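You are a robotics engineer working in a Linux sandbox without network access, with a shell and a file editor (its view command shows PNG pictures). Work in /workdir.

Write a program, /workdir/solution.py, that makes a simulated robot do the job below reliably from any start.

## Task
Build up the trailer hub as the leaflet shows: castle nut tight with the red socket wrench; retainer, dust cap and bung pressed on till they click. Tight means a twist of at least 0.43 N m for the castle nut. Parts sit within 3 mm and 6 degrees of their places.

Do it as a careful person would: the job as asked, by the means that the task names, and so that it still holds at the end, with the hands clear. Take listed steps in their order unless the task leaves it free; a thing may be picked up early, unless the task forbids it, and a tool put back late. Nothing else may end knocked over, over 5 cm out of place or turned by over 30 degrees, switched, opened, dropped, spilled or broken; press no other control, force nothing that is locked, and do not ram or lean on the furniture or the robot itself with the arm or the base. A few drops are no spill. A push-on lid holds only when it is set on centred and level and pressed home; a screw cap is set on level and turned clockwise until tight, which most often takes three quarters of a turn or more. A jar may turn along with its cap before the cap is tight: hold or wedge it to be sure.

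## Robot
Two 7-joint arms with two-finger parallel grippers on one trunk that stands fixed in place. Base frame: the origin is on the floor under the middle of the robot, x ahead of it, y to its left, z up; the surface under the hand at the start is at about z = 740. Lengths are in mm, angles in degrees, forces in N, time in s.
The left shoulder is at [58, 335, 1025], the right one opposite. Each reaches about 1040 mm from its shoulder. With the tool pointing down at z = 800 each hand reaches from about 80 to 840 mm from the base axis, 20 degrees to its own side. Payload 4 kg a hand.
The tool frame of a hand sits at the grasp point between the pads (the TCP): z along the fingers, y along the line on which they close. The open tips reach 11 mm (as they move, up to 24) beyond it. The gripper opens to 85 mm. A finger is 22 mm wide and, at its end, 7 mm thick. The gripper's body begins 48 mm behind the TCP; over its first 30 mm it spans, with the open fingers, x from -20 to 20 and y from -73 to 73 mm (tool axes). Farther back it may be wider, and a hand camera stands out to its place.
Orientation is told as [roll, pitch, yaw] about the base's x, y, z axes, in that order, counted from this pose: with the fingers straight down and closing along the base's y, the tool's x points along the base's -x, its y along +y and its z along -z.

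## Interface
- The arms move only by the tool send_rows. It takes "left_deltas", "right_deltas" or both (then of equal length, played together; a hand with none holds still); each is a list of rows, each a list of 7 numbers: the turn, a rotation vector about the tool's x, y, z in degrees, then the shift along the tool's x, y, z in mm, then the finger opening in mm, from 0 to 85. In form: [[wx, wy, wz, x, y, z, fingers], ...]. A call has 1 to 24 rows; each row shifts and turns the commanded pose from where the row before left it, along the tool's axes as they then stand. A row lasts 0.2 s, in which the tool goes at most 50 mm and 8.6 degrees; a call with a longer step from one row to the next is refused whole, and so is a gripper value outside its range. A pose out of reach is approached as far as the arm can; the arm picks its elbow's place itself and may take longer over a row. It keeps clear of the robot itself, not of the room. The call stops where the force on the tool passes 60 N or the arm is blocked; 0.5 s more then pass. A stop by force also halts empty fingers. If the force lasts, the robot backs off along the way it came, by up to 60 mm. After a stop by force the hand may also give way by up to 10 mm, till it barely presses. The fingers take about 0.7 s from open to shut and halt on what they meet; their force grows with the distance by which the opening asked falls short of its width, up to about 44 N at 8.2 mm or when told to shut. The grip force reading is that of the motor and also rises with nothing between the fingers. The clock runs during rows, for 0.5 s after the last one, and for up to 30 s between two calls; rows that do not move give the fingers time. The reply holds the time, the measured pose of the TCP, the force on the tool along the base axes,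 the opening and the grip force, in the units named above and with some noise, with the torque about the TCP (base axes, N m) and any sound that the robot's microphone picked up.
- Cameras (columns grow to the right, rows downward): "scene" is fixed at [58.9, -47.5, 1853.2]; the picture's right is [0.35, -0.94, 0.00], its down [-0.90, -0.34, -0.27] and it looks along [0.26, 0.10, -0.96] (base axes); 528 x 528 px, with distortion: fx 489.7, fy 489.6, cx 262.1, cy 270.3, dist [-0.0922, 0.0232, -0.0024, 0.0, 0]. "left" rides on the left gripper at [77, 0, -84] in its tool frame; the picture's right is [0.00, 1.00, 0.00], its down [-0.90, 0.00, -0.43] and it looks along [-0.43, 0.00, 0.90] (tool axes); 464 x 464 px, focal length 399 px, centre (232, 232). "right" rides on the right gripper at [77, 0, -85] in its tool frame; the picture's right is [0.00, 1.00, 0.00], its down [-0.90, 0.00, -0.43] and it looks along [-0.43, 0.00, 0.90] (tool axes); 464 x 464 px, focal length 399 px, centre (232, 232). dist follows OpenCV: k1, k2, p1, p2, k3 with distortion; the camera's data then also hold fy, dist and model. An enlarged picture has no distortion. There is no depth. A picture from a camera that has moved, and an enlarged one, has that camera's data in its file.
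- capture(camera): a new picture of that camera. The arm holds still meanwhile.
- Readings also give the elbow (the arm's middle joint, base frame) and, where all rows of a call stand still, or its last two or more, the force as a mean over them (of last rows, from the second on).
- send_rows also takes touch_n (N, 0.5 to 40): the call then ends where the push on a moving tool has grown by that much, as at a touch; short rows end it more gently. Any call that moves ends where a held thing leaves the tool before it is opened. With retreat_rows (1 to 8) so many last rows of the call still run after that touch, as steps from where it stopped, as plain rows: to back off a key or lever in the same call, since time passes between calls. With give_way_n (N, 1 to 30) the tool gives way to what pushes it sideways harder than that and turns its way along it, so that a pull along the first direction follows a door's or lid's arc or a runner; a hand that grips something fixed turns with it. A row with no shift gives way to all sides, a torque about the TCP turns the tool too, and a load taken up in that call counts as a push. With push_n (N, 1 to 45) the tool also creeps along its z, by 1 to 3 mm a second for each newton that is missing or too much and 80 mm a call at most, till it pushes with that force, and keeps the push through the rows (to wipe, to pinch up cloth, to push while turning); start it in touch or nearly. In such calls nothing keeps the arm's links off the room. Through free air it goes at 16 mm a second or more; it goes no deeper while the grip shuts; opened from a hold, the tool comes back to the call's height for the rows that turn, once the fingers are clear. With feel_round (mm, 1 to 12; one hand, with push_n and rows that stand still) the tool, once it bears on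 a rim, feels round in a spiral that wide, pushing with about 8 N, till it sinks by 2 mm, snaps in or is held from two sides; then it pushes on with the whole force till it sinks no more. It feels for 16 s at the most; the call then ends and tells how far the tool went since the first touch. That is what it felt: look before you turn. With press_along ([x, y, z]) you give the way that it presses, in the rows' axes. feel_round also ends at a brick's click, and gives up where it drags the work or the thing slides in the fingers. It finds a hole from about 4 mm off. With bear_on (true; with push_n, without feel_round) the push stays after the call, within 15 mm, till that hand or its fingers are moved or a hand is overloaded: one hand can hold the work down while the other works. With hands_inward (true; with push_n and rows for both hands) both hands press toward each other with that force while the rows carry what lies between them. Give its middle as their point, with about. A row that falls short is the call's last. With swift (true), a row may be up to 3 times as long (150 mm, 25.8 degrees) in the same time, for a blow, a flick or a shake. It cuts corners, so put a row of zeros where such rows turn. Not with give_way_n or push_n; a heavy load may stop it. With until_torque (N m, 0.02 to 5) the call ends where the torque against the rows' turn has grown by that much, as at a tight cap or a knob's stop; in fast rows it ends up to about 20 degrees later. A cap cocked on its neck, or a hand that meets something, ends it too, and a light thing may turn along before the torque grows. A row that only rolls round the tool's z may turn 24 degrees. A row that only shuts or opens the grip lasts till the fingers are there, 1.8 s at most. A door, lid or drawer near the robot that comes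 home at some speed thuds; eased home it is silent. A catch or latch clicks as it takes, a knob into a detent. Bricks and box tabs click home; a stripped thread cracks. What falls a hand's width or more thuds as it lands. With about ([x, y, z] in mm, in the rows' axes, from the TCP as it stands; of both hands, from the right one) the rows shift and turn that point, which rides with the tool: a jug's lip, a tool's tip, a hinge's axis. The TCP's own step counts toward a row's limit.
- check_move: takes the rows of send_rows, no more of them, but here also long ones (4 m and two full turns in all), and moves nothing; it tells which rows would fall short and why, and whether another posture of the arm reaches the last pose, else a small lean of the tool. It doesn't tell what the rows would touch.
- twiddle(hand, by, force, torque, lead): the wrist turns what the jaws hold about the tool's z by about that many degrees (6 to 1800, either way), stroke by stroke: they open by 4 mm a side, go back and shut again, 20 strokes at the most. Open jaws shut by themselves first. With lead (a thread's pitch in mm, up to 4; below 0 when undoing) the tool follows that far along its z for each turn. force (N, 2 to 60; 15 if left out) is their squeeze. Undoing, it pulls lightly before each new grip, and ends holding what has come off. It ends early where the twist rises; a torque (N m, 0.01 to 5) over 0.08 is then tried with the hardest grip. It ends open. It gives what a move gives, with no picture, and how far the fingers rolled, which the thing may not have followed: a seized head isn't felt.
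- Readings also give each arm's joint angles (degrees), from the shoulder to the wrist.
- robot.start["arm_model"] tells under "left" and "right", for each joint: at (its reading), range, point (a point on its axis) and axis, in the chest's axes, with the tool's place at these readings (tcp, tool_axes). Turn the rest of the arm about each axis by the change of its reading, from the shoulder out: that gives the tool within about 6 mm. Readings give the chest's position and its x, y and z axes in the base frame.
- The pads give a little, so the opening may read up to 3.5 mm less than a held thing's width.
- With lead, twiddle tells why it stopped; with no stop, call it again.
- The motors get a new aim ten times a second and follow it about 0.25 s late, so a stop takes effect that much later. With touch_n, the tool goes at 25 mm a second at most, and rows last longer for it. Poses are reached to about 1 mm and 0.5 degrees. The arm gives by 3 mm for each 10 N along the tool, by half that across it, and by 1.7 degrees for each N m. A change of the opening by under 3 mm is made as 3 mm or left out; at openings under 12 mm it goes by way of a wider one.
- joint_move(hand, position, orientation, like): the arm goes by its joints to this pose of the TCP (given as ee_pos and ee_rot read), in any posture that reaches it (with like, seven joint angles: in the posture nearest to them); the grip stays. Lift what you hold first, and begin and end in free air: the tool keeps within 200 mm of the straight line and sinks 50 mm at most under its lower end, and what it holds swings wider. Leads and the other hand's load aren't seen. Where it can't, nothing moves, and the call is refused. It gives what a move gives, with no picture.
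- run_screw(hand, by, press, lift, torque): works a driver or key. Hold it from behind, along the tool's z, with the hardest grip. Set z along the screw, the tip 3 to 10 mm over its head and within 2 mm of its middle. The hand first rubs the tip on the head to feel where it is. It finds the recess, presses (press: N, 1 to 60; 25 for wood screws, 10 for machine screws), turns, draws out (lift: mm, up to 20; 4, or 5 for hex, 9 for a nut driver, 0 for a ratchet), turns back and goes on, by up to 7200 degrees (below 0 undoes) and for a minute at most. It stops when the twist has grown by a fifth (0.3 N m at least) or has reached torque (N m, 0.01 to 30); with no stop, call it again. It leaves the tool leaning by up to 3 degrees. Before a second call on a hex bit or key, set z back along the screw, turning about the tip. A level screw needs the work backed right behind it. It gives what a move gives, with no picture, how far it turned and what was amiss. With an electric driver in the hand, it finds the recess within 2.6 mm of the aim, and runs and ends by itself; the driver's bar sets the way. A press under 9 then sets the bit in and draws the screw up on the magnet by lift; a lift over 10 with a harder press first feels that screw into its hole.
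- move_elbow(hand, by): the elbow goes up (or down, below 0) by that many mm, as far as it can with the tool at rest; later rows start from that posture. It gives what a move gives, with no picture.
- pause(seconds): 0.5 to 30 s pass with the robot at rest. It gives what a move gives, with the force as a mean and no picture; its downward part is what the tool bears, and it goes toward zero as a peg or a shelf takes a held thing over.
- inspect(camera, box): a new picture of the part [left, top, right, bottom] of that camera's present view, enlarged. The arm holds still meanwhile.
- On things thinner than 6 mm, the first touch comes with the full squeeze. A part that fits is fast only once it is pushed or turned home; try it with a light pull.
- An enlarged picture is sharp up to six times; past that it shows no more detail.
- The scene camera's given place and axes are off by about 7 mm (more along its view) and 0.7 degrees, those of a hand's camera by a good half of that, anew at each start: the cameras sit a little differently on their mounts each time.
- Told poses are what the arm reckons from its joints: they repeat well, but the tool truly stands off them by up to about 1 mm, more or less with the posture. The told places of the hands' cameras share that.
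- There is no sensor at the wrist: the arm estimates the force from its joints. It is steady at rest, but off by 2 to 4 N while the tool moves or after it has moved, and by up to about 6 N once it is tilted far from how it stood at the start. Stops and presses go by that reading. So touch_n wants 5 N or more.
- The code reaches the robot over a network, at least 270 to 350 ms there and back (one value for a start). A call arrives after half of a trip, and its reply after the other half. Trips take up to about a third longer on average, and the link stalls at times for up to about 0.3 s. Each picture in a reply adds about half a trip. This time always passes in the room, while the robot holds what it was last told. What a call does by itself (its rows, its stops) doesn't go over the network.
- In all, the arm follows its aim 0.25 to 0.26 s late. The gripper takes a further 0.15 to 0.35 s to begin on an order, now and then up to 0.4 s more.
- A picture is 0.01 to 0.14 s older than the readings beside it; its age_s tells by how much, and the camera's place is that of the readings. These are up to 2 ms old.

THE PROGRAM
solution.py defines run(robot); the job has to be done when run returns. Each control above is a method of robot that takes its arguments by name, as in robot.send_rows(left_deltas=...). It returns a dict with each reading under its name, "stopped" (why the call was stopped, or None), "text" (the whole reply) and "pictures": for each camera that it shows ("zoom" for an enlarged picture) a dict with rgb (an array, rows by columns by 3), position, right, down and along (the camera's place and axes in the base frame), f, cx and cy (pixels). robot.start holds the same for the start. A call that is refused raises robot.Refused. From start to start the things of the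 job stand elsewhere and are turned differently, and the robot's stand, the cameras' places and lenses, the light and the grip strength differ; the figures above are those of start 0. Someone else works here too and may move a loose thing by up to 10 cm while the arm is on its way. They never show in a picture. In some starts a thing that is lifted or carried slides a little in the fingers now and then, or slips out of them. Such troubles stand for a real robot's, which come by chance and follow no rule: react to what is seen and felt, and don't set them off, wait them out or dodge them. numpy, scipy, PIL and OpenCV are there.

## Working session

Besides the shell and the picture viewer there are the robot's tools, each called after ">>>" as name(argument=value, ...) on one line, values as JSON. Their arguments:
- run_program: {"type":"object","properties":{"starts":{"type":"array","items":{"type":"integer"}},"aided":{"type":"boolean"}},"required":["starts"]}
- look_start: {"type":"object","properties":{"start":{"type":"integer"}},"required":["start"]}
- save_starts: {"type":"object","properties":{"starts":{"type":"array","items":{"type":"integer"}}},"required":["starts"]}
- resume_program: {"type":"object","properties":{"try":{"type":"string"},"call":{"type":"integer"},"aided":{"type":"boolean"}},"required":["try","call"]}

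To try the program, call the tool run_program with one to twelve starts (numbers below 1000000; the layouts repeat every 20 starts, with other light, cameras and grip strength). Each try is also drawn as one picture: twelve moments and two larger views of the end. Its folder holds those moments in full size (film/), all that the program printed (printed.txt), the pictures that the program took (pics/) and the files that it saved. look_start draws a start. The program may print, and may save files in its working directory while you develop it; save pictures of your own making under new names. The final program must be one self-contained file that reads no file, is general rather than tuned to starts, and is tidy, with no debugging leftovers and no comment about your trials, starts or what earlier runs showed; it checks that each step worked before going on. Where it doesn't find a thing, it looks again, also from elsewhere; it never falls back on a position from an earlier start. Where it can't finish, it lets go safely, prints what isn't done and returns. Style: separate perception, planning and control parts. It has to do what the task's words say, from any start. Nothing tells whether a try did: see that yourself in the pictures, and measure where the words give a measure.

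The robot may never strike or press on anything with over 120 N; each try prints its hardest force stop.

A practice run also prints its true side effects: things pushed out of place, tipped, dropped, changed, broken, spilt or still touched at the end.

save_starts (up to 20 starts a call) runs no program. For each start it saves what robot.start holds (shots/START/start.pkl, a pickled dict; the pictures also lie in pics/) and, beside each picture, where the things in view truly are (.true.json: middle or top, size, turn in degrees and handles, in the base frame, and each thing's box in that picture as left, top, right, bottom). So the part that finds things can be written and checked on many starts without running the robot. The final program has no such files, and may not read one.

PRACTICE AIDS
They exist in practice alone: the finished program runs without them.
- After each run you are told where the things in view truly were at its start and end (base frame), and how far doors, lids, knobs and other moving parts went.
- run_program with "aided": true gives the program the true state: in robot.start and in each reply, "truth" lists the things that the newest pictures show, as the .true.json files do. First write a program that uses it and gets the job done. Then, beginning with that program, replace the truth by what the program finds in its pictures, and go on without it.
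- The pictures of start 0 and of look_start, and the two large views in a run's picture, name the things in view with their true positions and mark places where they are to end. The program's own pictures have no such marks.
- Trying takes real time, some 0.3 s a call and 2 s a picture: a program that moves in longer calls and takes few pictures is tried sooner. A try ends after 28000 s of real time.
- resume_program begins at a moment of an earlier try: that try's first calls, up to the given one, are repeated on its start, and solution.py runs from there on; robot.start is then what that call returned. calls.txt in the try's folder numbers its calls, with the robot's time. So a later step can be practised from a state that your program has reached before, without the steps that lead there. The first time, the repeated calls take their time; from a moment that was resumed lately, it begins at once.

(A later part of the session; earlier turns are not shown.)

```bash
cd /workdir; cat src/d_plan.py src/e_control.py
```

```text
# ======================================================================================
# Planning
# ======================================================================================

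HAND_DOWN = np.diag([-1.0, 1.0, -1.0])
TRAVEL_Z = 960.0
SEARCH_Z = 1000.0
WRIST_TO_TCP = 309.5
UPPER_ARM = 420.8
ROLL_RANGE = (18.0, 332.0)
PALM_DEPTH = 46.0
PAD_HALF = 11.0
LEAST_ROOM = 8.0
MOST_ROOM = 20.0
CARRY_GAP = 20.0
MOST_LEAN = 54.0
TIPPING_GAP = 16.0
NEAR_EDGE_X = 300.0
WAY_POINTS = 41


@dataclass(frozen=True)
class Pose:
    """A hand's pose: the yaw counts on through full turns, the lean is a turn about the hand's axes."""
    pos: np.ndarray
    yaw: float
    lean: np.ndarray = field(default_factory=lambda: np.zeros(3))

    @property
    def rot(self):
        return turn(UP * self.yaw) @ HAND_DOWN @ turn(self.lean)

    def shifted(self, shift):
        return replace(self, pos=self.pos + shift)

    def at(self, z):
        return replace(self, pos=at_height(self.pos, z))

    def leaned(self, angle):
        return replace(self, lean=vec(0, angle, 0))

    def towards(self, other, share):
        return Pose(self.pos + share * (other.pos - self.pos), self.yaw + share * (other.yaw - self.yaw),
                    self.lean + share * (other.lean - self.lean))


@dataclass(frozen=True)
class Reach:
    """Where one arm works at ease. A roll is the wrist's turn, from one end of its range."""
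    sign: int

    @property
    def shoulder(self):
        return vec(58, 335 * self.sign, 1025)

    def azimuth(self, place):
        return bearing_of(place[:2] - self.shoulder[:2])

    def pose(self, pos, roll):
        return Pose(np.asarray(pos, float), self.azimuth(pos) + self.sign * roll)

    def roll(self, pose):
        return self.sign * (pose.yaw - self.azimuth(pose.pos))

    def yaws(self, place, yaw, period):
        """The yaws within the wrist's range that equal `yaw` up to the period."""
        choices = yaw % period + period * np.arange(-720 // period, 720 // period)
        rolls = self.sign * (choices - self.azimuth(place))
        return choices[(rolls >= ROLL_RANGE[0]) & (rolls <= ROLL_RANGE[1])]

    def nearest_yaw(self, place, yaw, period, roll=180.0):
        wanted = self.pose(place, roll).yaw
        return float(min(self.yaws(place, yaw, period), key=lambda choice: abs(choice - wanted)))

    def allows(self, pose):
        """The arm is neither stretched nor folded, and the elbow stays ahead of the shoulder."""
        wrist = pose.pos - WRIST_TO_TCP * pose.rot[:, 2] - self.shoulder
        return 266 <= np.linalg.norm(wrist) <= 722 and np.linalg.norm(wrist - UPPER_ARM * UP) >= 350

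    def strain(self, place):
        """A toll for working at a place: it grows with the stretch, and with reaching across the trunk."""
        distance, across = apart(place, self.shoulder), -self.sign * self.azimuth(place)
        return 0.02 * abs(distance - 480) + max(distance - 600, 0) * (0.1 + 0.015 * max(across - 55, 0))

    def eased(self, pose, most=28.0):
        """The pose with the least change of lean that the arm allows, or None."""
        for change in sorted(span(most, 1.0), key=abs):
            if self.allows(pose.leaned(pose.lean[1] + change)):
                return pose.leaned(pose.lean[1] + change)
        return None

    def swing(self, start, end):
        """The way from start to end along an arc about the shoulder."""
        way = []
        for share in np.linspace(0, 1, WAY_POINTS):
            azimuth, radius = (1 - share) * self.polar(start.pos) + share * self.polar(end.pos)
            pose = start.towards(end, share)
            way.append(replace(pose, pos=at_height(self.shoulder + radius * heading(azimuth), pose.pos[2])))
        return way

    def polar(self, place):
        return vec(self.azimuth(place), apart(place, self.shoulder))

    @property
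    def wound_up(self):
        """The roll from which the wrist can turn farthest clockwise."""
        return ROLL_RANGE[self.sign > 0]

    @property
    def rest(self):
        return self.pose(vec(430, 560 * self.sign, 1050), 180)

    def lookouts(self, round_number):
        """Poses from which the hand's camera covers this arm's half of the table; each round has others."""
        shift = (0, 70, -60)[round_number % 3]
        places = ((450, 390, 1060, 0), (600, 390, 1100, 25.5), (600, 130, 1100, 25.5), (450, 130, 1060, 0))
        return [Pose(vec(x + abs(shift) / 2, self.sign * (y + shift), z), self.sign * 180.0).leaned(lean)
                for x, y, z, lean in places]

    def watching(self, pose):
        """The pose, drawn back so that the camera has what lies under it in the middle of its view."""
        return self.eased(pose.shifted(25 * pose.rot[:, 0])) or self.eased(pose)


def in_steps(way, step, turn_step):
    """The same way, cut into steps no longer than those given; each leg may have a step of its own."""
    shifts, turns = np.array([(np.linalg.norm(b.pos - a.pos), np.hypot(b.yaw - a.yaw, np.linalg.norm(b.lean - a.lean)))
                              for a, b in zip(way, way[1:])]).T
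    efforts = np.maximum(shifts / step, turns / turn_step) + 1e-9
    marks = np.cumsum([0, *efforts])
    places = np.interp(np.linspace(0, marks[-1], int(np.ceil(marks[-1])) + 1), marks, np.arange(len(way)))
    legs = np.minimum(places.astype(int), len(way) - 2)
    return [way[leg].towards(way[leg + 1], place - leg) for leg, place in zip(legs, places)]


def finger_reach(opening):
    """How far the finger tips stand out beyond the TCP; they move on an arc as they close."""
    return 11 + (np.sqrt(57.15 ** 2 - (opening / 2 - 4.9) ** 2) - 43) * 13 / 13.9


def cylinders_of(thing):
    """Upright cylinders that enclose a standing thing, as rows of x, y, top z and radius."""
    own = thing.kind.cylinders
    return np.column_stack([thing.pos + own[:, [0, 1, 3]] @ thing.rot.T, own[:, 2]])


def in_the_way(thing, cylinders):
    """The cylinders that are neither beneath a thing nor inside it."""
    inside = np.linalg.norm(cylinders[:, :2] - thing.pos[:2], axis=1) + cylinders[:, 3] < thing.kind.width / 2
    return cylinders[(cylinders[:, 2] > thing.lowest + 3) & ~inside]


def leaflet_cylinders(foot):
    """The leaflet as a sheet that leans back from its foot line."""
    start, end = (at_height(corner, TABLE_Z) for corner in sorted(foot, key=lambda corner: corner[1]))
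    slope = UP + 0.45 * unit(np.cross(end - start, UP))
    points = np.linspace(start, end, 30)[:, None] + np.linspace(5, 265, 14)[:, None] * slope
    return np.column_stack([points.reshape(-1, 3), np.full(30 * 14, 8.0)])


def clearance(pose, width, cylinders):
    """The least gap between the cylinders and a hand that is about to close on this width."""
    inner, half = width / 2, (width + LEAST_ROOM) / 2
    tips = finger_reach(width)
    boxes = np.array([(-11, 11, inner, half + 9, tips + 2), (-12, 12, inner, half + 14, tips - 8),    # fingers
                      (-17, 17, 0, half + 30, -18), (-21, 21, 0, max(65, half + 35), -45),            # palm
                      (-56, 100, 0, 25, -80), (-42, 42, 0, 42, -92), (30, 82, 0, 52, -126),           # wrist
                      (12, 25, 0, 8, -5)])                                              # the camera's sight
    back, front, near, far, bottom = boxes.T[:, :, None]
    heights = (cylinders[:, 2:3] - TABLE_Z) * (0, 0, 1, 0)
    discs = np.vstack([cylinders - share * heights for share in (0, 0.25, 0.5, 0.75)])
    x, y, z = ((discs[:, :3] - pose.pos) @ pose.rot).T
    beside = np.hypot(x - np.clip(x, back, front), np.abs(y) - np.clip(np.abs(y), near, far))
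    beyond = z - bottom - discs[:, 3] * np.hypot(*pose.rot[:2, 2])
    return float(np.maximum(beside - discs[:, 3], beyond).min(initial=np.inf))


def grasp_opening(pose, width, cylinders):
    """How wide the fingers may be open on their way to a thing."""
    return width + float(np.clip(2 * clearance(pose, width, cylinders), LEAST_ROOM, MOST_ROOM))


def room_round(thing, cylinders):
    """The least gap between a carried thing and the table or the cylinders."""
    own = cylinders_of(thing)
    beside = np.linalg.norm(own[:, None, :2] - cylinders[:, :2], axis=2) - own[:, 3:] - cylinders[:, 3]
    beside -= thing.kind.height * np.hypot(*thing.axis[:2])
    return float(min(thing.lowest - TABLE_Z, np.maximum(beside, thing.lowest - cylinders[:, 2]).min()))


def detour(reach, start, end, radius, cylinders):
    """Of the gentle curves from start to end, one that is short and leads a load over few things."""
    way = reach.swing(start, end)
    angles = np.linspace(0, np.pi, WAY_POINTS)
    bulges = grid(span(200, 25), span(75, 25)) @ np.sin([angles, 2 * angles])
    curves = [pose.pos for pose in way] + bulges[..., None] * heading(bearing_of(end.pos - start.pos) + 90)
    flat = curves[..., :2]
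    gaps = (np.linalg.norm(flat[..., None, :] - cylinders[:, :2], axis=-1) - cylinders[:, 3]).min(-1) - radius
    outside = (flat[..., 0] < NEAR_EDGE_X) | (np.abs(np.linalg.norm(flat - reach.shoulder[:2], axis=-1) - 500) > 190)
    tolls = 1 + 6 * np.clip(1.5 - gaps / CARRY_GAP, 0, 1) + 10 * outside
    costs = (np.linalg.norm(np.diff(flat, axis=1), axis=-1) * (tolls[:, 1:] + tolls[:, :-1])).sum(1)
    return [replace(pose, pos=pos) for pose, pos in zip(way, curves[costs.argmin()])]


def carrying_way(reach, hold, start, end, cylinders):
    """A way that leads the held thing close over whatever is beneath it, so that it can't fall far."""
    def eased(pose):
        return reach.eased(pose) or pose

    def lowest_free(pose):
        for z in np.arange(TABLE_Z + CARRY_GAP, TRAVEL_Z + 20, 5.0):
            if (room_round(hold.carried_by(pose.at(z)), cylinders) >= CARRY_GAP
                    and clearance(eased(pose.at(z)), hold.kind.width, cylinders) >= CARRY_GAP / 3):
                break
        return z

    way = detour(reach, start, end, hold.kind.extent, cylinders)
    run = np.cumsum([0] + [apart(a.pos, b.pos) + 0.2 * abs(a.yaw - b.yaw) for a, b in zip(way, way[1:])])
    floors = np.array([lowest_free(pose) for pose in way])
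    heights = (floors - 4 * np.maximum(np.abs(run - run[:, None]) - 12, 0)).max(axis=1)
    return [eased(pose.at(z)) for pose, z in zip(way, heights)] + [eased(end)]


def grasp_yaws(reach, thing):
    """The hand's yaws in which the pads close well on a thing."""
    kind = thing.kind
    if thing.on_its_side:
        return reach.yaws(thing.pos, bearing_of(thing.axis), 180)
    if kind.period:
        return reach.yaws(thing.pos, thing.yaw - kind.skew, kind.period)
    return reach.yaws(thing.pos, reach.pose(thing.pos, 180).yaw, 10)


def squared_up(reach, thing, yaw):
    """A thing and the hand's yaw for it, near the one given.

    Of the turns in which the thing looks alike, it is given the one that goes with that yaw.
    """
    kind = thing.kind
    if kind.period or thing.on_its_side:
        yaw = min(grasp_yaws(reach, thing), key=lambda choice: abs(choice - yaw))
    if thing.on_its_side:
        return thing, yaw
    angle = yaw + kind.skew - thing.yaw
    angle -= wrap(angle, kind.period) if kind.period else 0
    return thing.moved(rotation=wrap(angle) * thing.axis * np.sign(thing.axis[2])), yaw


def grasp_pose(thing, yaw, lean):
    """The pose in which the finger tips close on the thing at the height that suits it."""
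    kind = thing.kind
    pose = Pose(thing.pos, yaw).leaned(lean)
    cosine, sine, _ = heading(abs(lean))
    if thing.upright:
        # A low rim is taken near the lower corner of leaning pads.
        sideways, lengthways = 5.0 if kind.tips < 0 and abs(lean) > 3 else PAD_HALF, 0.0
        contact = thing.pos + UP * (kind.tips + sideways * sine)
    else:
        # The pads overlap the waist as far as their lowest corner, which stays off the table, lets them.
        room = thing.waist[2] - thing.lowest - 0.4
        sideways = min(PAD_HALF, 0.45 * room / max(sine, 0.01))
        contact, lengthways = thing.waist, min(8, (room - sideways * sine) / cosine)
    tips = contact + pose.rot @ vec(np.sign(lean) * (PAD_HALF - sideways), 0, lengthways)
    return replace(pose, pos=tips - finger_reach(kind.width) * pose.rot[:, 2])


def grasp_choices(reach, thing, cylinders):
    """The grasps that an arm can make, as (merit, pose): roomy, upright, centred and at ease is best."""
    choices = []
    for yaw in grasp_yaws(reach, thing):
        poses = (grasp_pose(thing, yaw, lean) for lean in sorted(span(18, 1.0), key=abs))
        centred = next((pose for pose in poses if reach.allows(pose)), None)
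        raised = centred and reach.eased(centred.at(TRAVEL_Z))
        if raised is None:
            continue
        for aside in (0, -3, 3, -6, 6):
            pose = centred.shifted(aside * heading(yaw))
            gap = clearance(pose, thing.kind.width, cylinders)
            merit = (min(gap, 30) + 4 * min(gap - 8, 0) - 1.2 * abs(pose.lean[1]) - 2 * abs(aside)
                     - 0.02 * abs(reach.roll(pose) - 180) - 0.05 * abs(raised.lean[1]) - reach.strain(thing.pos))
            choices.append((merit, pose))
    return choices


def tipping_way(thing, start, angle):
    """The way on which the hand lifts a thing and tips it about the line between the pads."""
    waist, lift = thing.seen_from(start).waist, UP * (thing.kind.radius + 8)
    poses = (start.leaned(start.lean[1] + angle * share) for share in np.linspace(0, 1, 9))
    return [replace(pose, pos=thing.waist + lift - pose.rot @ waist) for pose in poses]


def tipping_choices(reach, thing, cylinders):
    """The ways to tip a fallen thing on towards upright where it lies, as (gap, merit, grasp, angle).

    The hand leans across the arm's direction, and farthest to the side where its camera goes up.
    """
    size = min(thing.tilt, 95) if thing.on_its_side else min(180 - thing.kind.lying[-1][0], 90)
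    choices = []
    for yaw in grasp_yaws(reach, thing):
        askew = abs(wrap(reach.roll(Pose(thing.pos, yaw)) - 90, 180))
        along_it = thing.on_its_side and np.cross(heading(yaw + 90), thing.axis)[2] < 0
        if askew > 45 or (size < MOST_LEAN + 5 and not along_it):
            continue
        first = min(size, MOST_LEAN) if along_it else MOST_LEAN - size
        angle = -size if along_it else size
        start = grasp_pose(thing, yaw, first)
        way = [start, *tipping_way(thing, start, angle), grasp_pose(thing, yaw, first + angle)]
        if all(reach.allows(pose) for pose in way):
            gap = min(clearance(pose, thing.kind.width, cylinders) for pose in way)
            choices.append((gap, min(gap, 40) - 0.3 * askew - 5 * along_it, start, angle))
    return choices


def tipping_spot(reach, hold, near, cylinders, places):
    """A pose, not far off, that lays a held, fallen thing where there is most room to tip it."""
    spots = []
    for place in places:
        if 380 < apart(place, reach.shoulder) < 580 and abs(reach.azimuth(place)) < 65:
            room = (np.linalg.norm(cylinders[:, :2] - place[:2], axis=1) - cylinders[:, 3]).min() - hold.kind.extent
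            for roll in (90, 270):
                pose = reach.pose(place, roll)
                carried = hold.carried_by(pose)
                laid = carried.laid_on(place)
                gaps = [gap for gap, *_ in tipping_choices(reach, laid, cylinders)] if room > 25 else []
                merit = (min(max(gaps, default=0), 36) + 0.3 * min(room, 70) - 0.02 * apart(place, near.pos)
                         - 0.01 * abs(roll - reach.roll(near)))
                spots.append((merit, pose.shifted(laid.pos - carried.pos)))
    return max(spots, key=lambda entry: entry[0], default=(0, near))[1]


def pressing_pose(reach, kind, top):
    """The pose in which the lowest line of the finger tips runs through the middle of a part's top."""
    pose = reach.pose(top, 180).leaned(kind.press_lean)
    tips = vec(-PAD_HALF * np.sign(kind.press_lean), 0, finger_reach(kind.press_opening))
    return pose.shifted(-pose.rot @ tips)


def carrying_pose(hold, foot, yaw):
    """The pose in which a held thing stands upright with its foot at the given place."""
    pose = Pose(foot, yaw).leaned(np.degrees(np.arctan2(hold.axis[0], -hold.axis[2])))
    return replace(pose, pos=foot - pose.rot @ hold.pos)


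def skew_of(hold):
    """A held thing's yaw less the hand's."""
    return hold.carried_by(carrying_pose(hold, np.zeros(3), 0.0)).yaw


# ======================================================================================
# Control
# ======================================================================================

class Trouble(Exception):
    """A step can't be done."""


class Slipped(Trouble):
    """The held thing has left the fingers."""


class WontFit(Trouble):
    """The held thing doesn't go onto the spindle."""


class Arm:
    """One arm with its gripper and camera. `pose` is where it is, `aim` where it was last sent."""

    def __init__(self, robot, side):
        self.robot, self.side = robot, side
        self.reach = Reach(1 if side == "left" else -1)
        self.correction = np.zeros(6)
        self.asked_opening = 85.0
        self.clicked = False
        self.carrying = False
        self.balked = []        # the poses to which it didn't get
        self.read(robot.start)
        self.aim = self.pose
        self.mount = View(robot.start["pictures"][side]).seen_from(self.pose)

    # ---- readings and pictures

    def read(self, reply):
        def reading(name):
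            return np.asarray(reply[f"{self.side}_{name}"], float)

        self.joints, self.force = reading("joint angles"), reading("contact_force")
        self.twist, self.opening = float(reading("moment")[2]), float(reading("opening"))
        self.listen(reply)
        pos, turned = reading("ee_pos"), Rotation.from_euler("xyz", reading("ee_rot"), degrees=True)
        rough_yaw = self.reach.pose(pos, 175 - self.joints[6]).yaw
        yaw = rough_yaw + wrap(2 * np.degrees(np.arctan2(*turned.as_quat()[2:])) - rough_yaw)
        self.pose = Pose(pos, yaw, turn_of(Pose(pos, yaw).rot.T @ turned.as_matrix() @ HAND_DOWN))

    def listen(self, reply):
        self.clicked |= any(line.startswith("heard") and ("snap" in line or "click" in line)
                            for line in reply.get("text", "").splitlines())

    def view_in(self, reply, name):
        self.listen(reply)
        return View(reply["pictures"][name], self.correction)

    def look(self):
        return self.view_in(self.robot.capture(camera=self.side), self.side)

    def look_at(self, point, radius):
        """An enlarged picture of what lies within the radius of a point."""
        local = (point - self.pose.pos) @ self.pose.rot
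        size = self.mount.rgb.shape[0]
        half = min((radius + 7) * self.mount.pixels_per_mm(local), size / 2)
        middle = np.clip(self.mount.project(local), half, size - half)
        box = [int(round(value)) for value in (*(middle - half), *(middle + half))]
        return self.view_in(self.robot.inspect(camera=self.side, box=box), "zoom")

    # ---- plain moves

    def take_reply(self, reply):
        """Note a reply. Tells whether the call was stopped."""
        self.read(reply)
        stopped = reply.get("stopped")
        if stopped:
            self.aim = self.pose
            dbg('   stop', self.pose.pos, self.force, stopped[:90]) if 'as much as was asked' not in stopped else None
        if stopped and self.carrying and "left the tool" in stopped:
            raise Slipped("a thing has left the fingers")
        return bool(stopped)

    def send(self, rows, **options):
        rows = [[float(value) for value in (*row, self.asked_opening)] for row in rows]
        return self.take_reply(self.robot.send_rows(**{f"{self.side}_deltas": rows}, **options))

    def follow(self, way, step=45.0, turn_step=8.0, **options):
        """Go through the poses in rows no longer than the steps. Tells whether it was stopped."""
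        poses = in_steps([self.aim, *way], step, turn_step)
        rows = [(*turn_of(a.rot.T @ b.rot), *((b.pos - a.pos) @ a.rot)) for a, b in zip(poses, poses[1:])]
        for first in range(0, len(rows), 24):
            if self.send(rows[first:first + 24], **options):
                return True
            self.aim = poses[min(first + 24, len(rows))]
        return False

    def move(self, target, **options):
        return self.follow([target], **options)

    def feel_to(self, target, touch=8.0, step=4.0):
        """Move gently till the hand touches something. Tells whether it did."""
        return self.move(target, step=step, touch_n=touch)

    def settle(self, target, within=0.35):
        """Trim away what is left between the hand and a target close by, unless the hand bears on something."""
        for _ in range(6):
            self.aim = self.pose
            square = np.linalg.norm(turn_of(self.pose.rot.T @ target.rot)) < 0.6
            error = target.pos - self.pose.pos
            if (square and np.linalg.norm(error * (1, 1, 0.6)) < within) or (error[2] < 0 and self.force[2] > 10):
                break
            gain = 0.65 if np.linalg.norm(error) < 2 else 1.0
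            self.move(replace(self.pose if square else target, pos=self.pose.pos + gain * error))
        self.aim = replace(self.pose, pos=target.pos)

    def set_fingers(self, opening):
        self.asked_opening = opening
        self.send([np.zeros(6)])

    def rise(self, z=TRAVEL_Z, step=30.0):
        """Go straight up to at least this height, leaning only as far as the reach asks for."""
        for _ in range(3):
            if self.pose.pos[2] > z - 4:
                return
            target = self.aim.at(z)
            self.move(self.reach.eased(target) or target, step=step)
            self.aim = self.pose

    def travel(self, target):
        """Go over everything on the table to a pose at least as high as TRAVEL_Z. Tells whether it got there."""
        self.rise(min(target.pos[2], TRAVEL_Z + 30))
        for attempt in range(3):
            if attempt:
                dbg('   posture', self.pose.pos, target.pos, self.joints)
                self.straighten()
            self.aim = self.pose
            self.follow(self.reach.swing(self.pose, target))
            arrived = np.linalg.norm(self.pose.pos - target.pos) < 10 and abs(self.pose.yaw - target.yaw) < 5
            if arrived and abs(self.joints[2]) < 75:
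                break
        return arrived

    def shuns(self, pose):
        return any(apart(pose.pos, other.pos) < 40 and abs(pose.yaw - other.yaw) < 45 for other in self.balked)

    def straighten(self):
        """Bring the elbow back over the line from shoulder to hand."""
        azimuth = self.reach.azimuth(self.pose.pos)
        roll = float(np.clip(self.reach.roll(self.pose), *ROLL_RANGE))
        pose = self.reach.pose(at_height(self.reach.shoulder + 470 * heading(azimuth), 1080), roll)
        try:
            self.take_reply(self.robot.joint_move(
                hand=self.side, position=pose.pos.tolist(), orientation=[0.0, 0.0, float(wrap(pose.yaw))],
                like=[-self.reach.sign * azimuth, 25.0, 0.0, 70.0, 0.0, 85.0, 180 - roll]))
        except self.robot.Refused:
            pass
        self.aim = self.pose

    def park(self):
        if np.linalg.norm(self.pose.pos - self.reach.rest.pos) > 15:
            self.travel(self.reach.rest)

    # ---- moves in contact

    def feel_for_hole(self, width, push=10.0):
        """Feel round on a rim till the held thing sinks in."""
        self.send([np.zeros(6)] * 4, push_n=push, feel_round=width, press_along=(-UP @ self.pose.rot).tolist())
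        self.aim = self.pose

    def press(self, force, until_click=False):
        """Push straight down from a touch, giving way sideways, till nothing yields any more at this force.

        Gives the height of the hand under the load, and comes back off it.
        """
        start, idle = self.aim, self.force
        for _ in range(30):
            before, load = self.pose.pos[2], self.force - idle
            sideways = np.clip(0.35 * load[:2], -2, 2)
            deeper = np.clip((force - load[2]) / 1.4, 0.5, 5)
            stopped = self.move(self.aim.shifted((*sideways, -deeper)))
            dbg('     press', self.pose.pos, self.force, self.opening, self.clicked) if VERBOSE else None
            at_rest = self.force[2] - idle[2] > force - 2 and before - self.pose.pos[2] < 0.3
            if stopped or at_rest or (until_click and self.clicked) or start.pos[2] - self.pose.pos[2] > 35:
                break
        lowest = self.pose.pos[2]
        dbg('   pressed', self.pose.pos, self.force, self.opening, self.clicked)
        self.move(start.shifted(5 * UP), step=10.0)
        self.aim = self.pose
        return lowest

    def turn_about(self, axis, angle, pitch=0.0, **options):
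        """Turn the hand about the upright line through a place, following a thread of this pitch."""
        start = self.aim
        way = [replace(start, pos=axis + turn(UP * part) @ (start.pos - axis) + UP * pitch * part / 360,
                       yaw=start.yaw + part) for part in np.linspace(0, angle, WAY_POINTS)]
        return self.follow(way, **options)

    def clockwise_room(self):
        """How far the wrist can still turn clockwise."""
        return self.aim.yaw - min(self.reach.pose(self.aim.pos, roll).yaw for roll in ROLL_RANGE)

    def steady_twist(self):
        self.send([np.zeros(6)] * 4)
        return self.twist

    def twiddle(self, angle):
        """Turn a nut lightly clockwise in the fingers, stroke by stroke. Tells whether it met resistance."""
        reply = self.robot.twiddle(hand=self.side, by=float(angle), force=15.0, torque=0.08, lead=THREAD_PITCH)
        self.read(reply)
        self.aim, self.asked_opening = self.pose, min(85.0, self.opening)
        dbg('   twiddle', self.pose.pos, self.pose.lean, self.joints[6], {k: v for k, v in reply.items() if not k.startswith(('left', 'right', 'chest', 'text', 'pictures', 'truth'))})
        return bool(reply.get("stopped"))
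```

```bash
cd /workdir; sed -n 1,330p src/f_job.py
```

```text
# ======================================================================================
# The job
# ======================================================================================

TIGHT_TWIST = 0.9
SEAT_SLACK = 2.0
NEAR_SPINDLE = 40.0


class Scene:
    """What is known about the table."""

    def __init__(self):
        self.top = None
        self.spindle = None
        self.leaflet = np.zeros((0, 4))
        self.stand = np.zeros((0, 4))
        self.loose = {}         # by kind, the things as they were last seen standing
        self.fallen = {}        # by kind, where a thing that fell is to be looked for
        self.fitted = []
        self.misses = []        # the sightings at which a grasp has failed

    def wanted(self):
        """The kinds that should be standing about."""
        return [kind for kind in LOOSE
                if kind not in self.fallen and all(part.kind is not kind for part in self.fitted)]

    def doubts(self, thing):
        return sum(miss.kind is thing.kind and apart(miss.pos, thing.pos) < 12 for miss in self.misses) >= 2

    def note(self, sightings):
        """Take the best sighting of each kind; one place holds one thing only. Gives the kinds taken."""
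        accepted = []
        for thing in sorted(sightings, key=lambda sighting: -sighting.match):
            taken = any(other.kind is thing.kind or self.covers(other, thing.pos) for other in accepted)
            on_spindle = self.spindle is not None and apart(thing.pos, self.spindle.pos) < 70
            known = self.loose.get(thing.kind)
            least = 0.5 if known and apart(known.pos, thing.pos) > 15 else 0.3
            if thing.match >= least and not (taken or on_spindle or self.doubts(thing)):
                accepted.append(thing)
                self.loose[thing.kind] = thing
        if WASHER in self.loose:
            self.stand = np.array([(*self.loose[WASHER].pos[:2], TABLE_Z + z, radius) for radius, z in WASHER_STAND])
        return [thing.kind for thing in accepted]

    @staticmethod
    def covers(thing, place):
        return any(apart(cylinder, place) < cylinder[3] + 5 for cylinder in cylinders_of(thing))

    def others(self, kind):
        return [self.spindle, *self.fitted, *(thing for thing in self.loose.values() if thing.kind is not kind)]

    def obstacles(self, kind):
        """Cylinders round everything but the thing of this kind."""
        return np.vstack([*map(cylinders_of, self.others(kind)), self.stand, self.leaflet])

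    def lookalikes(self, kind):
        """Cylinders round everything else, each with a fifth value: whether it has the kind's colours."""
        def shares(materials):
            return not set(materials.split()).isdisjoint(kind.materials.split())

        def marked(cylinders, materials):
            slim = cylinders[:, 3] < 25
            return np.column_stack([cylinders, shares(materials) | (slim & shares("steel dark"))])

        return np.vstack([*(marked(cylinders_of(thing), thing.kind.materials) for thing in self.others(kind)),
                          marked(self.stand[:0] if kind is WASHER else self.stand, "wood gold"),
                          marked(self.leaflet, kind.materials)])

    def floors(self, view, place, kind):
        """The levels on which a thing may lie that a view shows at a place."""
        levels = [TABLE_Z]
        cylinders = np.vstack([*map(cylinders_of, self.others(kind)), self.stand])
        for *middle, z, radius in sorted(cylinders, key=lambda cylinder: cylinder[2]):
            if apart(view.level_with(place, z + kind.height / 2), middle) < radius + 5 and z > levels[-1] + 4:
                levels.append(z)
        return levels

    @property
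    def stack_top(self):
        return max(thing.top[2] for thing in (self.spindle, *self.fitted))


class Job:
    def __init__(self, robot):
        self.arms = [Arm(robot, "left"), Arm(robot, "right")]
        self.scene = Scene()
        self.axes = {}
        self.homes = {}
        self.hold = None
        self.surveys = 0
        self.nut_yaw = None
        self.nut_is_tight = False

    def use(self, arm):
        """One arm works at a time; the other waits at its side."""
        for other in self.arms:
            if other is not arm:
                other.park()
        self.arm = arm

    @property
    def axis(self):
        """The spindle's axis, as the working arm measures it."""
        return self.axes[self.arm.side]

    # ---- getting to know the table

    def lookouts(self):
        """Poses, each with its arm, from which the hands' cameras cover the whole table."""
        self.surveys += 1
        return [(arm, pose) for arm in sorted(self.arms, key=lambda arm: arm is not self.arm)
                for pose in arm.reach.lookouts(self.surveys - 1)]

    def look_from(self, arm, pose):
        self.use(arm)
        arm.asked_opening = 85.0
        arm.travel(pose)
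        return arm.look()

    def survey(self):
        """Look over the whole table, and note what stands on it."""
        scene = self.scene
        views = [self.look_from(arm, pose) for arm, pose in self.lookouts()]
        if scene.spindle is None:
            plates = [thing for view in views for thing in spot(view, [SPINDLE]) if thing.match > GOOD_MATCH]
            scene.spindle = max(plates, key=lambda thing: thing.match, default=None)
            scene.top = table_top(views)
        if scene.spindle is not None and not len(scene.leaflet):
            foot = leaflet_foot(views, scene.spindle.pos[0])
            if foot is not None:
                scene.leaflet = leaflet_cylinders(foot)
        scene.note([thing for view in views for thing in spot(view, scene.wanted())])
        dbg('survey', [(k.name[:6], round(t.match, 2)) for k, t in scene.loose.items()])

    def measure_spindle(self, arm):
        """Calibrate an arm's camera on the spindle, and measure the spindle's axis with it."""
        self.use(arm)
        spindle = self.scene.spindle
        for rolls in ((60, 300, 180), (90, 270, 170)):
            plates, tips = [], []
            for roll in rolls:
                pose = arm.reach.pose(at_height(spindle.pos, TRAVEL_Z), roll)
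                arm.travel(pose.shifted(15 * pose.rot[:, 0]))
                plates.append(arm.look())
                tips.append(arm.look_at(spindle.top, 16))
            correction, found = calibrate(plates, tips, spindle)
            tip = locate_tip(tips[-1], found, 1.8)
            if found.match > GOOD_MATCH:
                arm.correction, self.scene.spindle = correction, found
                self.axes[arm.side] = (found.pos + tip.pos) / 2 if tip.match > GOOD_MATCH else found.pos
                dbg('axis', arm.side, self.axes[arm.side], found.yaw)
                return
        raise Trouble("the spindle can't be measured")

    def prepare(self):
        for arm in self.arms:
            arm.park()
        while self.scene.spindle is None and self.surveys < 3:
            self.survey()
        if self.scene.spindle is None:
            raise Trouble("the spindle isn't to be seen")
        for arm in self.arms[::-1]:
            self.measure_spindle(arm)

    # ---- finding a thing

    def choose_grasp(self, thing):
        """Give the work to the arm that suits a thing best. Gives its grasp."""
        obstacles = in_the_way(thing, self.scene.obstacles(thing.kind))
        choices = [(merit + 3 * (arm is self.arm), arm, pose) for arm in self.arms
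                   for merit, pose in grasp_choices(arm.reach, thing, obstacles) if not arm.shuns(pose)]
        if not choices:
            raise Trouble(f"the {thing.kind.name} is out of reach")
        _, arm, pose = max(choices, key=lambda choice: choice[0])
        dbg('  grasp', arm.side, thing.pos, 'roll', round(arm.reach.roll(pose)), 'lean', pose.lean[1], 'aside', round(apart(pose.pos, grasp_pose(thing, pose.yaw, pose.lean[1]).pos)), 'gap', round(clearance(pose, thing.kind.width, obstacles)))
        self.use(arm)
        return pose

    def choose_tipping(self, thing):
        """Give the work to an arm that can tip a fallen thing where it lies. Gives its grasp and angle, or None."""
        if thing.tilt < 30 or thing.lowest > TABLE_Z + 4:
            return None
        obstacles = self.scene.obstacles(thing.kind)
        choices = [(merit + 15 * (arm is self.arm), arm, grasp, angle) for arm in self.arms
                   for gap, merit, grasp, angle in tipping_choices(arm.reach, thing, obstacles)
                   if gap > TIPPING_GAP and not arm.shuns(grasp)]
        if not choices:
            return None
        _, arm, grasp, angle = max(choices, key=lambda choice: choice[0])
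        dbg('  tip', arm.side, round(thing.tilt), 'roll', round(arm.reach.roll(grasp)), grasp.lean[1], angle)
        self.use(arm)
        return grasp, angle

    def find_standing(self, kind):
        """Find a thing that stands as it was laid out, and end with a hand over it. Gives it, or None."""
        scene, last_survey = self.scene, self.surveys + 2
        for _ in range(8):
            while kind not in scene.loose and self.surveys < last_survey:
                self.survey()
            if kind not in scene.loose:
                break
            thing = scene.loose[kind]
            pose = self.choose_grasp(thing).at(TRAVEL_Z)
            view = self.look_from(self.arm, self.arm.reach.watching(pose))
            if kind not in scene.note(spot(view, scene.wanted())):
                dbg('  not there', kind.name)
                del scene.loose[kind]
            elif apart(scene.loose[kind].pos, thing.pos) < 20:
                return scene.loose[kind]
        return None

    def poses_round(self, place):
        """Poses, each with its arm, from which a hand's camera sees a place from three sides."""
        arm = min(self.arms, key=lambda arm: abs(apart(place, arm.reach.shoulder) - 480) - 150 * (arm is self.arm))
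        poses = (arm.reach.watching(arm.reach.pose(at_height(place, SEARCH_Z), roll)) for roll in (180, 70, 290))
        return [(arm, pose) for pose in poses if pose is not None]

    def hunt(self, kind, stations):
        """Look for a fallen thing from one station after the other. Gives its best sighting, or None."""
        scene, sightings = self.scene, []
        for arm, pose in stations:
            wide = self.look_from(arm, pose)
            for place in spot_strays(wide, kind, scene.top, scene.lookalikes(kind)):
                view = arm.look_at(place, 1.3 * kind.extent + 18)
                thing = locate_fallen(view, kind, place, scene.floors(view, place, kind))
                dbg('  fallen?', place, round(thing.match, 2), round(thing.tilt), round(thing.lowest), err(thing))
                if thing.match > FAIR_MATCH and not scene.doubts(thing):
                    if thing.match > SURE_MATCH:
                        return thing
                    sightings.append(thing)
        return max(sightings, key=lambda thing: thing.match, default=None)

    def find_fallen(self, kind):
        """Find a thing that fell, wherever and however it lies. Gives it, or None."""
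        scene = self.scene
        if apart(scene.fallen[kind], self.axis) < NEAR_SPINDLE:
            thing = self.see_on_spindle(kind)
            if thing.match > GOOD_MATCH and not scene.doubts(thing):
                return thing
        for least in (GOOD_MATCH, FAIR_MATCH, FAIR_MATCH, FAIR_MATCH):
            near = self.hunt(kind, self.poses_round(scene.fallen[kind]))
            if near is not None and near.match > least:
                scene.fallen[kind] = near.middle
                return near
            sightings = [thing for thing in (near, self.hunt(kind, self.lookouts())) if thing is not None]
            if sightings:
                scene.fallen[kind] = max(sightings, key=lambda thing: thing.match).middle
            else:
                scene.misses.clear()
        return None

    def find(self, kind):
        scene = self.scene
        if kind not in scene.fallen:
            last_seen = scene.loose.get(kind)
            thing = self.find_standing(kind)
            if thing is not None:
                return thing
            if last_seen is not None:
                self.homes.setdefault(kind, last_seen)
            scene.misses.clear()
            scene.loose.pop(kind, None)
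            scene.fallen[kind] = (last_seen or scene.spindle).pos
        thing = self.find_fallen(kind)
        if thing is None:
            raise Trouble(f"the {kind.name} isn't to be seen")
        return thing

    # ---- taking things and putting them down

    def try_grasp(self, thing, pose):
        """Close the fingers on a thing, from about this pose. Tells whether it is held."""
        arm, kind = self.arm, thing.kind
        aside = pose.pos - grasp_pose(thing, pose.yaw, pose.lean[1]).pos
        depth = kind.height - kind.tips + 12 if thing.upright else kind.radius + 20
        approach = depth * (-pose.rot[:, 2] if abs(pose.lean[1]) > 20 else UP)
        opening = grasp_opening(pose, kind.width, in_the_way(thing, self.scene.obstacles(kind)))
        arm.asked_opening = opening
        ready = pose.shifted(approach)
        above = ready.at(max(TRAVEL_Z, ready.pos[2]))
        if not arm.travel(arm.reach.eased(above) or above):
            arm.balked.append(pose)
            return False
        if arm.feel_to(ready, touch=10.0, step=20.0):
            return False
        seen = locate(arm.look_at(thing.top if thing.upright else thing.middle, kind.extent + 8), thing, 8)
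        dbg('  close', round(seen.match, 2), err(seen), 'moved', seen.pos - thing.pos)
        if seen.match < (FAIR_MATCH if thing.upright else 0.35):
            return False
        seen, yaw = squared_up(arm.reach, seen, pose.yaw)
        pose = grasp_pose(seen, yaw, pose.lean[1]).shifted(aside)
        arm.settle(pose.shifted(approach), within=0.5)
        if arm.feel_to(pose) and arm.pose.pos[2] > pose.pos[2] + 2 - min(kind.tips, 0):
            return False
        arm.settle(pose, within=0.5)
        arm.set_fingers(kind.squeeze)
        dbg('  gripped', arm.pose.pos - pose.pos, arm.opening, arm.force)
        slack = 0 if seen.upright else 0.2 * kind.width
        if not -kind.gives - slack < arm.opening - kind.width < 2.5 + slack:
            arm.set_fingers(opening)
            return False
        hold = seen.seen_from(arm.pose)
        self.hold, arm.carrying = hold.moved((0, -hold.waist[1], 0)), True
        self.homes.setdefault(kind, seen)
        self.scene.loose.pop(kind, None)
        return True

    def take(self, kind):
        """Get a thing into a hand, upright."""
        scene = self.scene
        for _ in range(12):
            thing = self.find(kind)
            pose, angle = self.choose_tipping(thing) or (self.choose_grasp(thing), None)
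            if not self.try_grasp(thing, pose):
                dbg('  missed')
                scene.misses.append(thing)
            elif thing.upright:
                scene.fallen.pop(kind, None)
                self.lift()
                return
            elif angle is not None:
                scene.fallen[kind] = self.tip_over(angle)
            else:
                scene.fallen[kind] = self.lay_in_the_clear()
            self.arm.rise(step=15.0)
        raise Trouble(f"the {kind.name} can't be grasped")

    def lift(self):
```

```bash
cd /workdir; sed -n 331,620p src/f_job.py
```

```text
        self.arm.move(self.arm.aim.shifted(CARRY_GAP * UP), step=8.0)

    def tip_over(self, angle):
        """Tip the held, fallen thing on towards upright where it lay. Gives its place."""
        arm = self.arm
        arm.follow(tipping_way(self.hold.carried_by(arm.pose), arm.aim, angle), step=8.0, turn_step=4.0)
        return self.set_down()

    def lay_in_the_clear(self):
        """Lay the held, fallen thing where there is room to tip it. Gives its place."""
        arm, kind = self.arm, self.hold.kind
        pose = tipping_spot(arm.reach, self.hold, arm.pose, self.scene.obstacles(kind), inner_places(self.scene.top))
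        self.lift()
        self.carry_to(pose.shifted(CARRY_GAP * UP))
        return self.set_down()

    def check_hold(self):
        """See how the held thing lies in the fingers now."""
        arm, kind = self.arm, self.hold.kind
        if arm.opening < (kind.squeeze or kind.width) - 6:
            raise Slipped()
        carried = self.hold.carried_by(arm.pose)
        view = arm.look() if kind.height > 50 else arm.look_at(carried.top, kind.width / 2 + 10)
        seen = locate_held(view.seen_from(arm.pose), self.hold, arm.opening)
        dbg('  hold', round(seen.match, 2), seen.pos - self.hold.pos, err(seen.carried_by(arm.pose)))
        if seen.match > GOOD_MATCH:
            self.hold = seen
        elif kind.squeeze and seen.match < 0.3:
            raise Slipped()

    def carry_to(self, pose):
        arm, scene = self.arm, self.scene
        obstacles = scene.obstacles(self.hold.kind)
        if any(kind not in scene.loose and kind is not self.hold.kind for kind in scene.wanted()):
            obstacles = np.vstack([obstacles, (*pose.pos[:2], TABLE_Z + WRENCH.height, 1000)])
        way = carrying_way(arm.reach, self.hold, arm.aim, pose, obstacles)
        dbg('  carry', [round(p.pos[2]) for p in way[::3]])
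        steps = np.interp([self.hold.carried_by(pose).lowest - TABLE_Z for pose in way], (25, 70), (15, 35))
        if arm.follow(way, step=steps) or np.linalg.norm(arm.pose.pos - way[-1].pos) > 10:
            dbg('  carry fell short', arm.pose.pos, arm.joints)
            arm.travel(way[-1].at(max(way[-1].pos[2], TRAVEL_Z)))
            arm.move(way[-1], step=15.0)

    def let_go(self):
        """Open the fingers. Gives the place that the thing had in them."""
        arm, thing = self.arm, self.hold.carried_by(self.arm.pose)
        self.hold, arm.carrying = None, False
        arm.set_fingers(thing.kind.width + 12)
        return thing.middle

    def set_down(self):
        """Lower the held thing till it touches, let it go and draw the hand back. Gives its place."""
        arm = self.arm
        drop = self.hold.carried_by(arm.pose).lowest - TABLE_Z + 8
        arm.feel_to(arm.aim.shifted(-drop * UP), touch=6.0, step=2.0)
        dbg('  set down', round(self.hold.carried_by(arm.pose).lowest - TABLE_Z, 1), arm.force)
        place = self.let_go()
        arm.move(arm.aim.shifted(-40 * arm.aim.rot[:, 2]), step=10.0)
        return place

    def put_back(self):
        """Stand the held thing where it was first taken from, turned as it was."""
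        arm, home = self.arm, self.homes[self.hold.kind]
        yaw = arm.reach.nearest_yaw(home.pos, home.yaw - skew_of(self.hold), 360)
        self.carry_to(carrying_pose(self.hold, home.pos + CARRY_GAP * UP, yaw))
        self.check_hold()
        arm.settle(carrying_pose(self.hold, home.pos + 12 * UP, yaw), within=0.7)
        self.set_down()
        self.scene.loose[home.kind] = home
        arm.rise(step=15.0)

    # ---- fitting things on the spindle

    @property
    def held_height(self):
        return self.hold.carried_by(self.arm.pose).pos[2] - TABLE_Z

    def lower_onto_spindle(self, yaw=None, roll=180.0):
        """Lower the held thing as far as it goes by itself, turned to `yaw` if that matters."""
        arm, kind = self.arm, self.hold.kind

        def over_spindle(gap):
            hand_yaw = arm.reach.pose(self.axis, roll).yaw
            if yaw is not None:
                period = NUT.period if kind is WRENCH else kind.period
                hand_yaw = arm.reach.nearest_yaw(self.axis, yaw - skew_of(self.hold), period, roll)
            return carrying_pose(self.hold, at_height(self.axis, self.scene.stack_top + gap), hand_yaw)

        self.carry_to(over_spindle(CARRY_GAP))
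        for _ in range(3):
            self.check_hold()
            start = over_spindle(6)
            arm.settle(start)
            lowest = start.pos[2] - (self.held_height - kind.seat) - 4
            end = start.at(max(lowest, self.scene.spindle.top[2] - PALM_DEPTH))
            arm.feel_to(end)
            dbg('  lowered', round(self.held_height, 1), arm.pose.pos - start.pos, arm.force)
            for width in (2.0, 4.0):
                if self.held_height > kind.entry:
                    arm.feel_for_hole(width)
                    arm.feel_to(arm.aim.at(end.pos[2]))
                    dbg('  felt', round(self.held_height, 1), arm.pose.pos - start.pos, arm.force)
            if self.held_height <= kind.entry:
                return
            arm.rise(start.pos[2] + 10, step=10.0)
        raise WontFit(f"the {kind.name} doesn't go onto the spindle")

    def see_on_spindle(self, kind):
        """Look at the part that was put on last."""
        arm = self.arm
        top = TABLE_Z + kind.seat + kind.height
        z = max(self.scene.stack_top, top) + 45
        arm.rise(z, step=15.0)
        arm.asked_opening = 85.0
        arm.move(Pose(at_height(self.axis, z), arm.aim.yaw))
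        seen = locate_on_spindle(arm.look_at(at_height(self.axis, top + 5), kind.extent + 10), kind, self.axis)
        dbg('  seen', round(seen.match, 2), 'over seat', round(seen.pos[2] - TABLE_Z - kind.seat, 1), 'tilt', round(seen.tilt), err(seen))
        return seen

    def put_on(self, kind):
        """Get a part onto the spindle, also if it falls on the way."""
        for _ in range(7):
            try:
                self.take(kind)
                self.arm.clicked = False
                if kind is NUT:
                    self.lower_onto_spindle(roll=self.arm.reach.wound_up)
                    self.start_nut()
                else:
                    self.lower_onto_spindle(self.scene.spindle.yaw + 45 if kind is HUB else None)
            except Slipped:
                dbg('  SLIPPED', self.arm.pose.pos, self.arm.opening)
            place = self.let_go()
            if apart(place, self.axis) < NEAR_SPINDLE:
                seen = self.see_on_spindle(kind)
                if seen.match > GOOD_MATCH and seen.pos[2] - TABLE_Z < kind.entry + 2:
                    return
            self.scene.fallen[kind] = place
        raise Trouble(f"the {kind.name} keeps falling")

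    def press_home(self, kind, force):
        """Press a part down with the finger tips. Gives how far over its seat it ends."""
        arm = self.arm
        top = at_height(self.axis, TABLE_Z + kind.seat + kind.height)
        home = pressing_pose(arm.reach, kind, top)
        start = home.shifted(UP * (max(self.scene.stack_top - top[2], 0) + 12))
        arm.asked_opening = kind.press_opening
        arm.move(start)
        arm.settle(start)
        arm.feel_to(home.shifted(-3 * UP), touch=6.0)
        left = arm.press(force, until_click=kind.clicks) - home.pos[2]
        arm.rise(start.pos[2], step=15.0)
        return left

    def seat(self, kind):
        """Press a part home, and see that it sits there."""
        for force in (kind.press_force, 46.0, 53.0, 53.0):
            left = self.press_home(kind, force)
            dbg('  left', round(left, 1))
            if self.arm.clicked if kind.clicks else left < SEAT_SLACK:
                seen = self.see_on_spindle(kind)
                if seen.match > FAIR_MATCH:
                    return seen
        raise Trouble(f"the {kind.name} doesn't go home")

    def start_nut(self):
        """Give the nut its first turn while it is still held level."""
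        arm = self.arm
        arm.move(arm.aim.shifted(-0.5 * UP))
        arm.turn_about(self.hold.carried_by(arm.pose).pos, -arm.clockwise_room(), THREAD_PITCH)
        dbg('  started', round(self.held_height, 1), arm.force, arm.twist)

    def run_nut_down(self):
        """Turn the nut down its thread with the fingers, till it is about to meet the washer."""
        arm = self.arm
        for _ in range(6):
            seen = self.see_on_spindle(NUT)
            gap = seen.pos[2] - TABLE_Z - NUT.seat
            if gap < SEAT_SLACK:
                return seen
            yaw = arm.reach.nearest_yaw(self.axis, seen.yaw - NUT.skew, NUT.period)
            pose = grasp_pose(Thing(NUT, at_height(self.axis, seen.pos[2])), yaw, 0.0)
            arm.asked_opening = NUT.width + 12
            arm.move(pose.shifted(25 * UP))
            arm.settle(pose.shifted(25 * UP))
            arm.feel_to(pose)
            arm.settle(pose)
            arm.twiddle(np.clip(360 * (gap - 1) / THREAD_PITCH, 180, 1080))
        raise Trouble("the castle nut doesn't run down its thread")

    def fit(self, kind):
        self.put_on(kind)
        seen = self.run_nut_down() if kind is NUT else self.seat(kind)
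        self.scene.fitted.append(Thing(kind, at_height(self.axis, TABLE_Z + kind.seat), turn(UP * seen.yaw)))

    # ---- the wrench

    def pull_wrench(self):
        """Turn the wrench clockwise as far as the wrist goes, or till the nut is tight. Tells which."""
        arm = self.arm
        socket, idle = self.hold.carried_by(arm.pose).pos, arm.steady_twist()
        twist, nudges = 0.0, 0
        while arm.clockwise_room() > 3 and twist < TIGHT_TWIST:
            if nudges:
                nudges -= 1
                arm.turn_about(socket, -1.0)
            elif arm.turn_about(socket, -min(arm.clockwise_room(), 19), turn_step=0.8,
                                until_torque=max(TIGHT_TWIST - twist, 0.3)):
                nudges = 4
            twist = arm.steady_twist() - idle
            dbg('  turned', round(arm.pose.yaw, 1), round(twist, 2), nudges)
        arm.turn_about(socket, 1.5 + 2.5 * max(twist, 0))
        dbg('  eased', round(arm.pose.yaw, 1), round(arm.twist - idle, 2), arm.force)
        return twist >= TIGHT_TWIST

    def work_wrench(self):
        """Set the held wrench on the nut and pull, stroke after stroke, till the nut is tight."""
        arm = self.arm
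        for _ in range(4):
            if self.nut_is_tight:
                return
            self.lower_onto_spindle(self.nut_yaw, arm.reach.wound_up)
            arm.move(arm.aim.shifted(0.7 * UP))
            self.nut_is_tight = self.pull_wrench()
            self.nut_yaw = self.hold.carried_by(arm.pose).yaw - 2.0
            arm.rise(arm.pose.pos[2] + 40, step=8.0)
            self.check_hold()

    def wrench_is_home(self):
        home = self.homes[WRENCH]
        return locate(self.arm.look_at(home.top, WRENCH.extent + 15), home, 12).match > FAIR_MATCH

    def tighten_nut(self):
        """Tighten the nut with the wrench, and stand the wrench where it was."""
        for _ in range(7):
            if WRENCH not in self.scene.fallen and not self.nut_is_tight:
                self.nut_yaw = self.see_on_spindle(NUT).yaw
            try:
                self.take(WRENCH)
                with suppress(WontFit):
                    self.work_wrench()
                self.put_back()
            except Slipped:
                dbg('  SLIPPED', self.arm.pose.pos, self.arm.opening)
                self.scene.fallen[WRENCH] = self.let_go()
                continue
            if not self.wrench_is_home():
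                self.scene.fallen[WRENCH] = self.scene.loose.pop(WRENCH).pos
            elif self.nut_is_tight:
                return
        raise Trouble("the wrench can't be put back" if self.nut_is_tight else "the castle nut doesn't get tight")

    # ---- the whole

    def steps(self):
        """The steps of the leaflet, each with its name."""
        steps = [(f"fit the {kind.name}", partial(self.fit, kind)) for kind in PARTS]
        steps.insert(PARTS.index(NUT) + 1, ("tighten the castle nut and put the wrench back", self.tighten_nut))
        return [("find the spindle", self.prepare), *steps]

    def stand_down(self, refused):
        """Put down whatever is held, and take both hands out of the way."""
        if self.hold is not None:
            for put_down in (self.put_back, self.set_down):
                with suppress(Trouble, refused):
                    put_down()
                    break
        if self.hold is not None:
            self.let_go()
        for arm in sorted(self.arms, key=lambda arm: arm is not self.arm):
            with suppress(Trouble, refused):
                arm.park()


def run(robot):
    job = Job(robot)
    steps = job.steps()
    try:
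        while steps:
            dbg('==', steps[0][0])
            steps[0][1]()
            del steps[0]
        print("The hub is built up.")
    except (Trouble, robot.Refused) as trouble:
        dbg(traceback.format_exc())
        print(f"Stopped: {trouble}. Not done: {'; '.join(name for name, _ in steps)}.")
    job.stand_down(robot.Refused)
```

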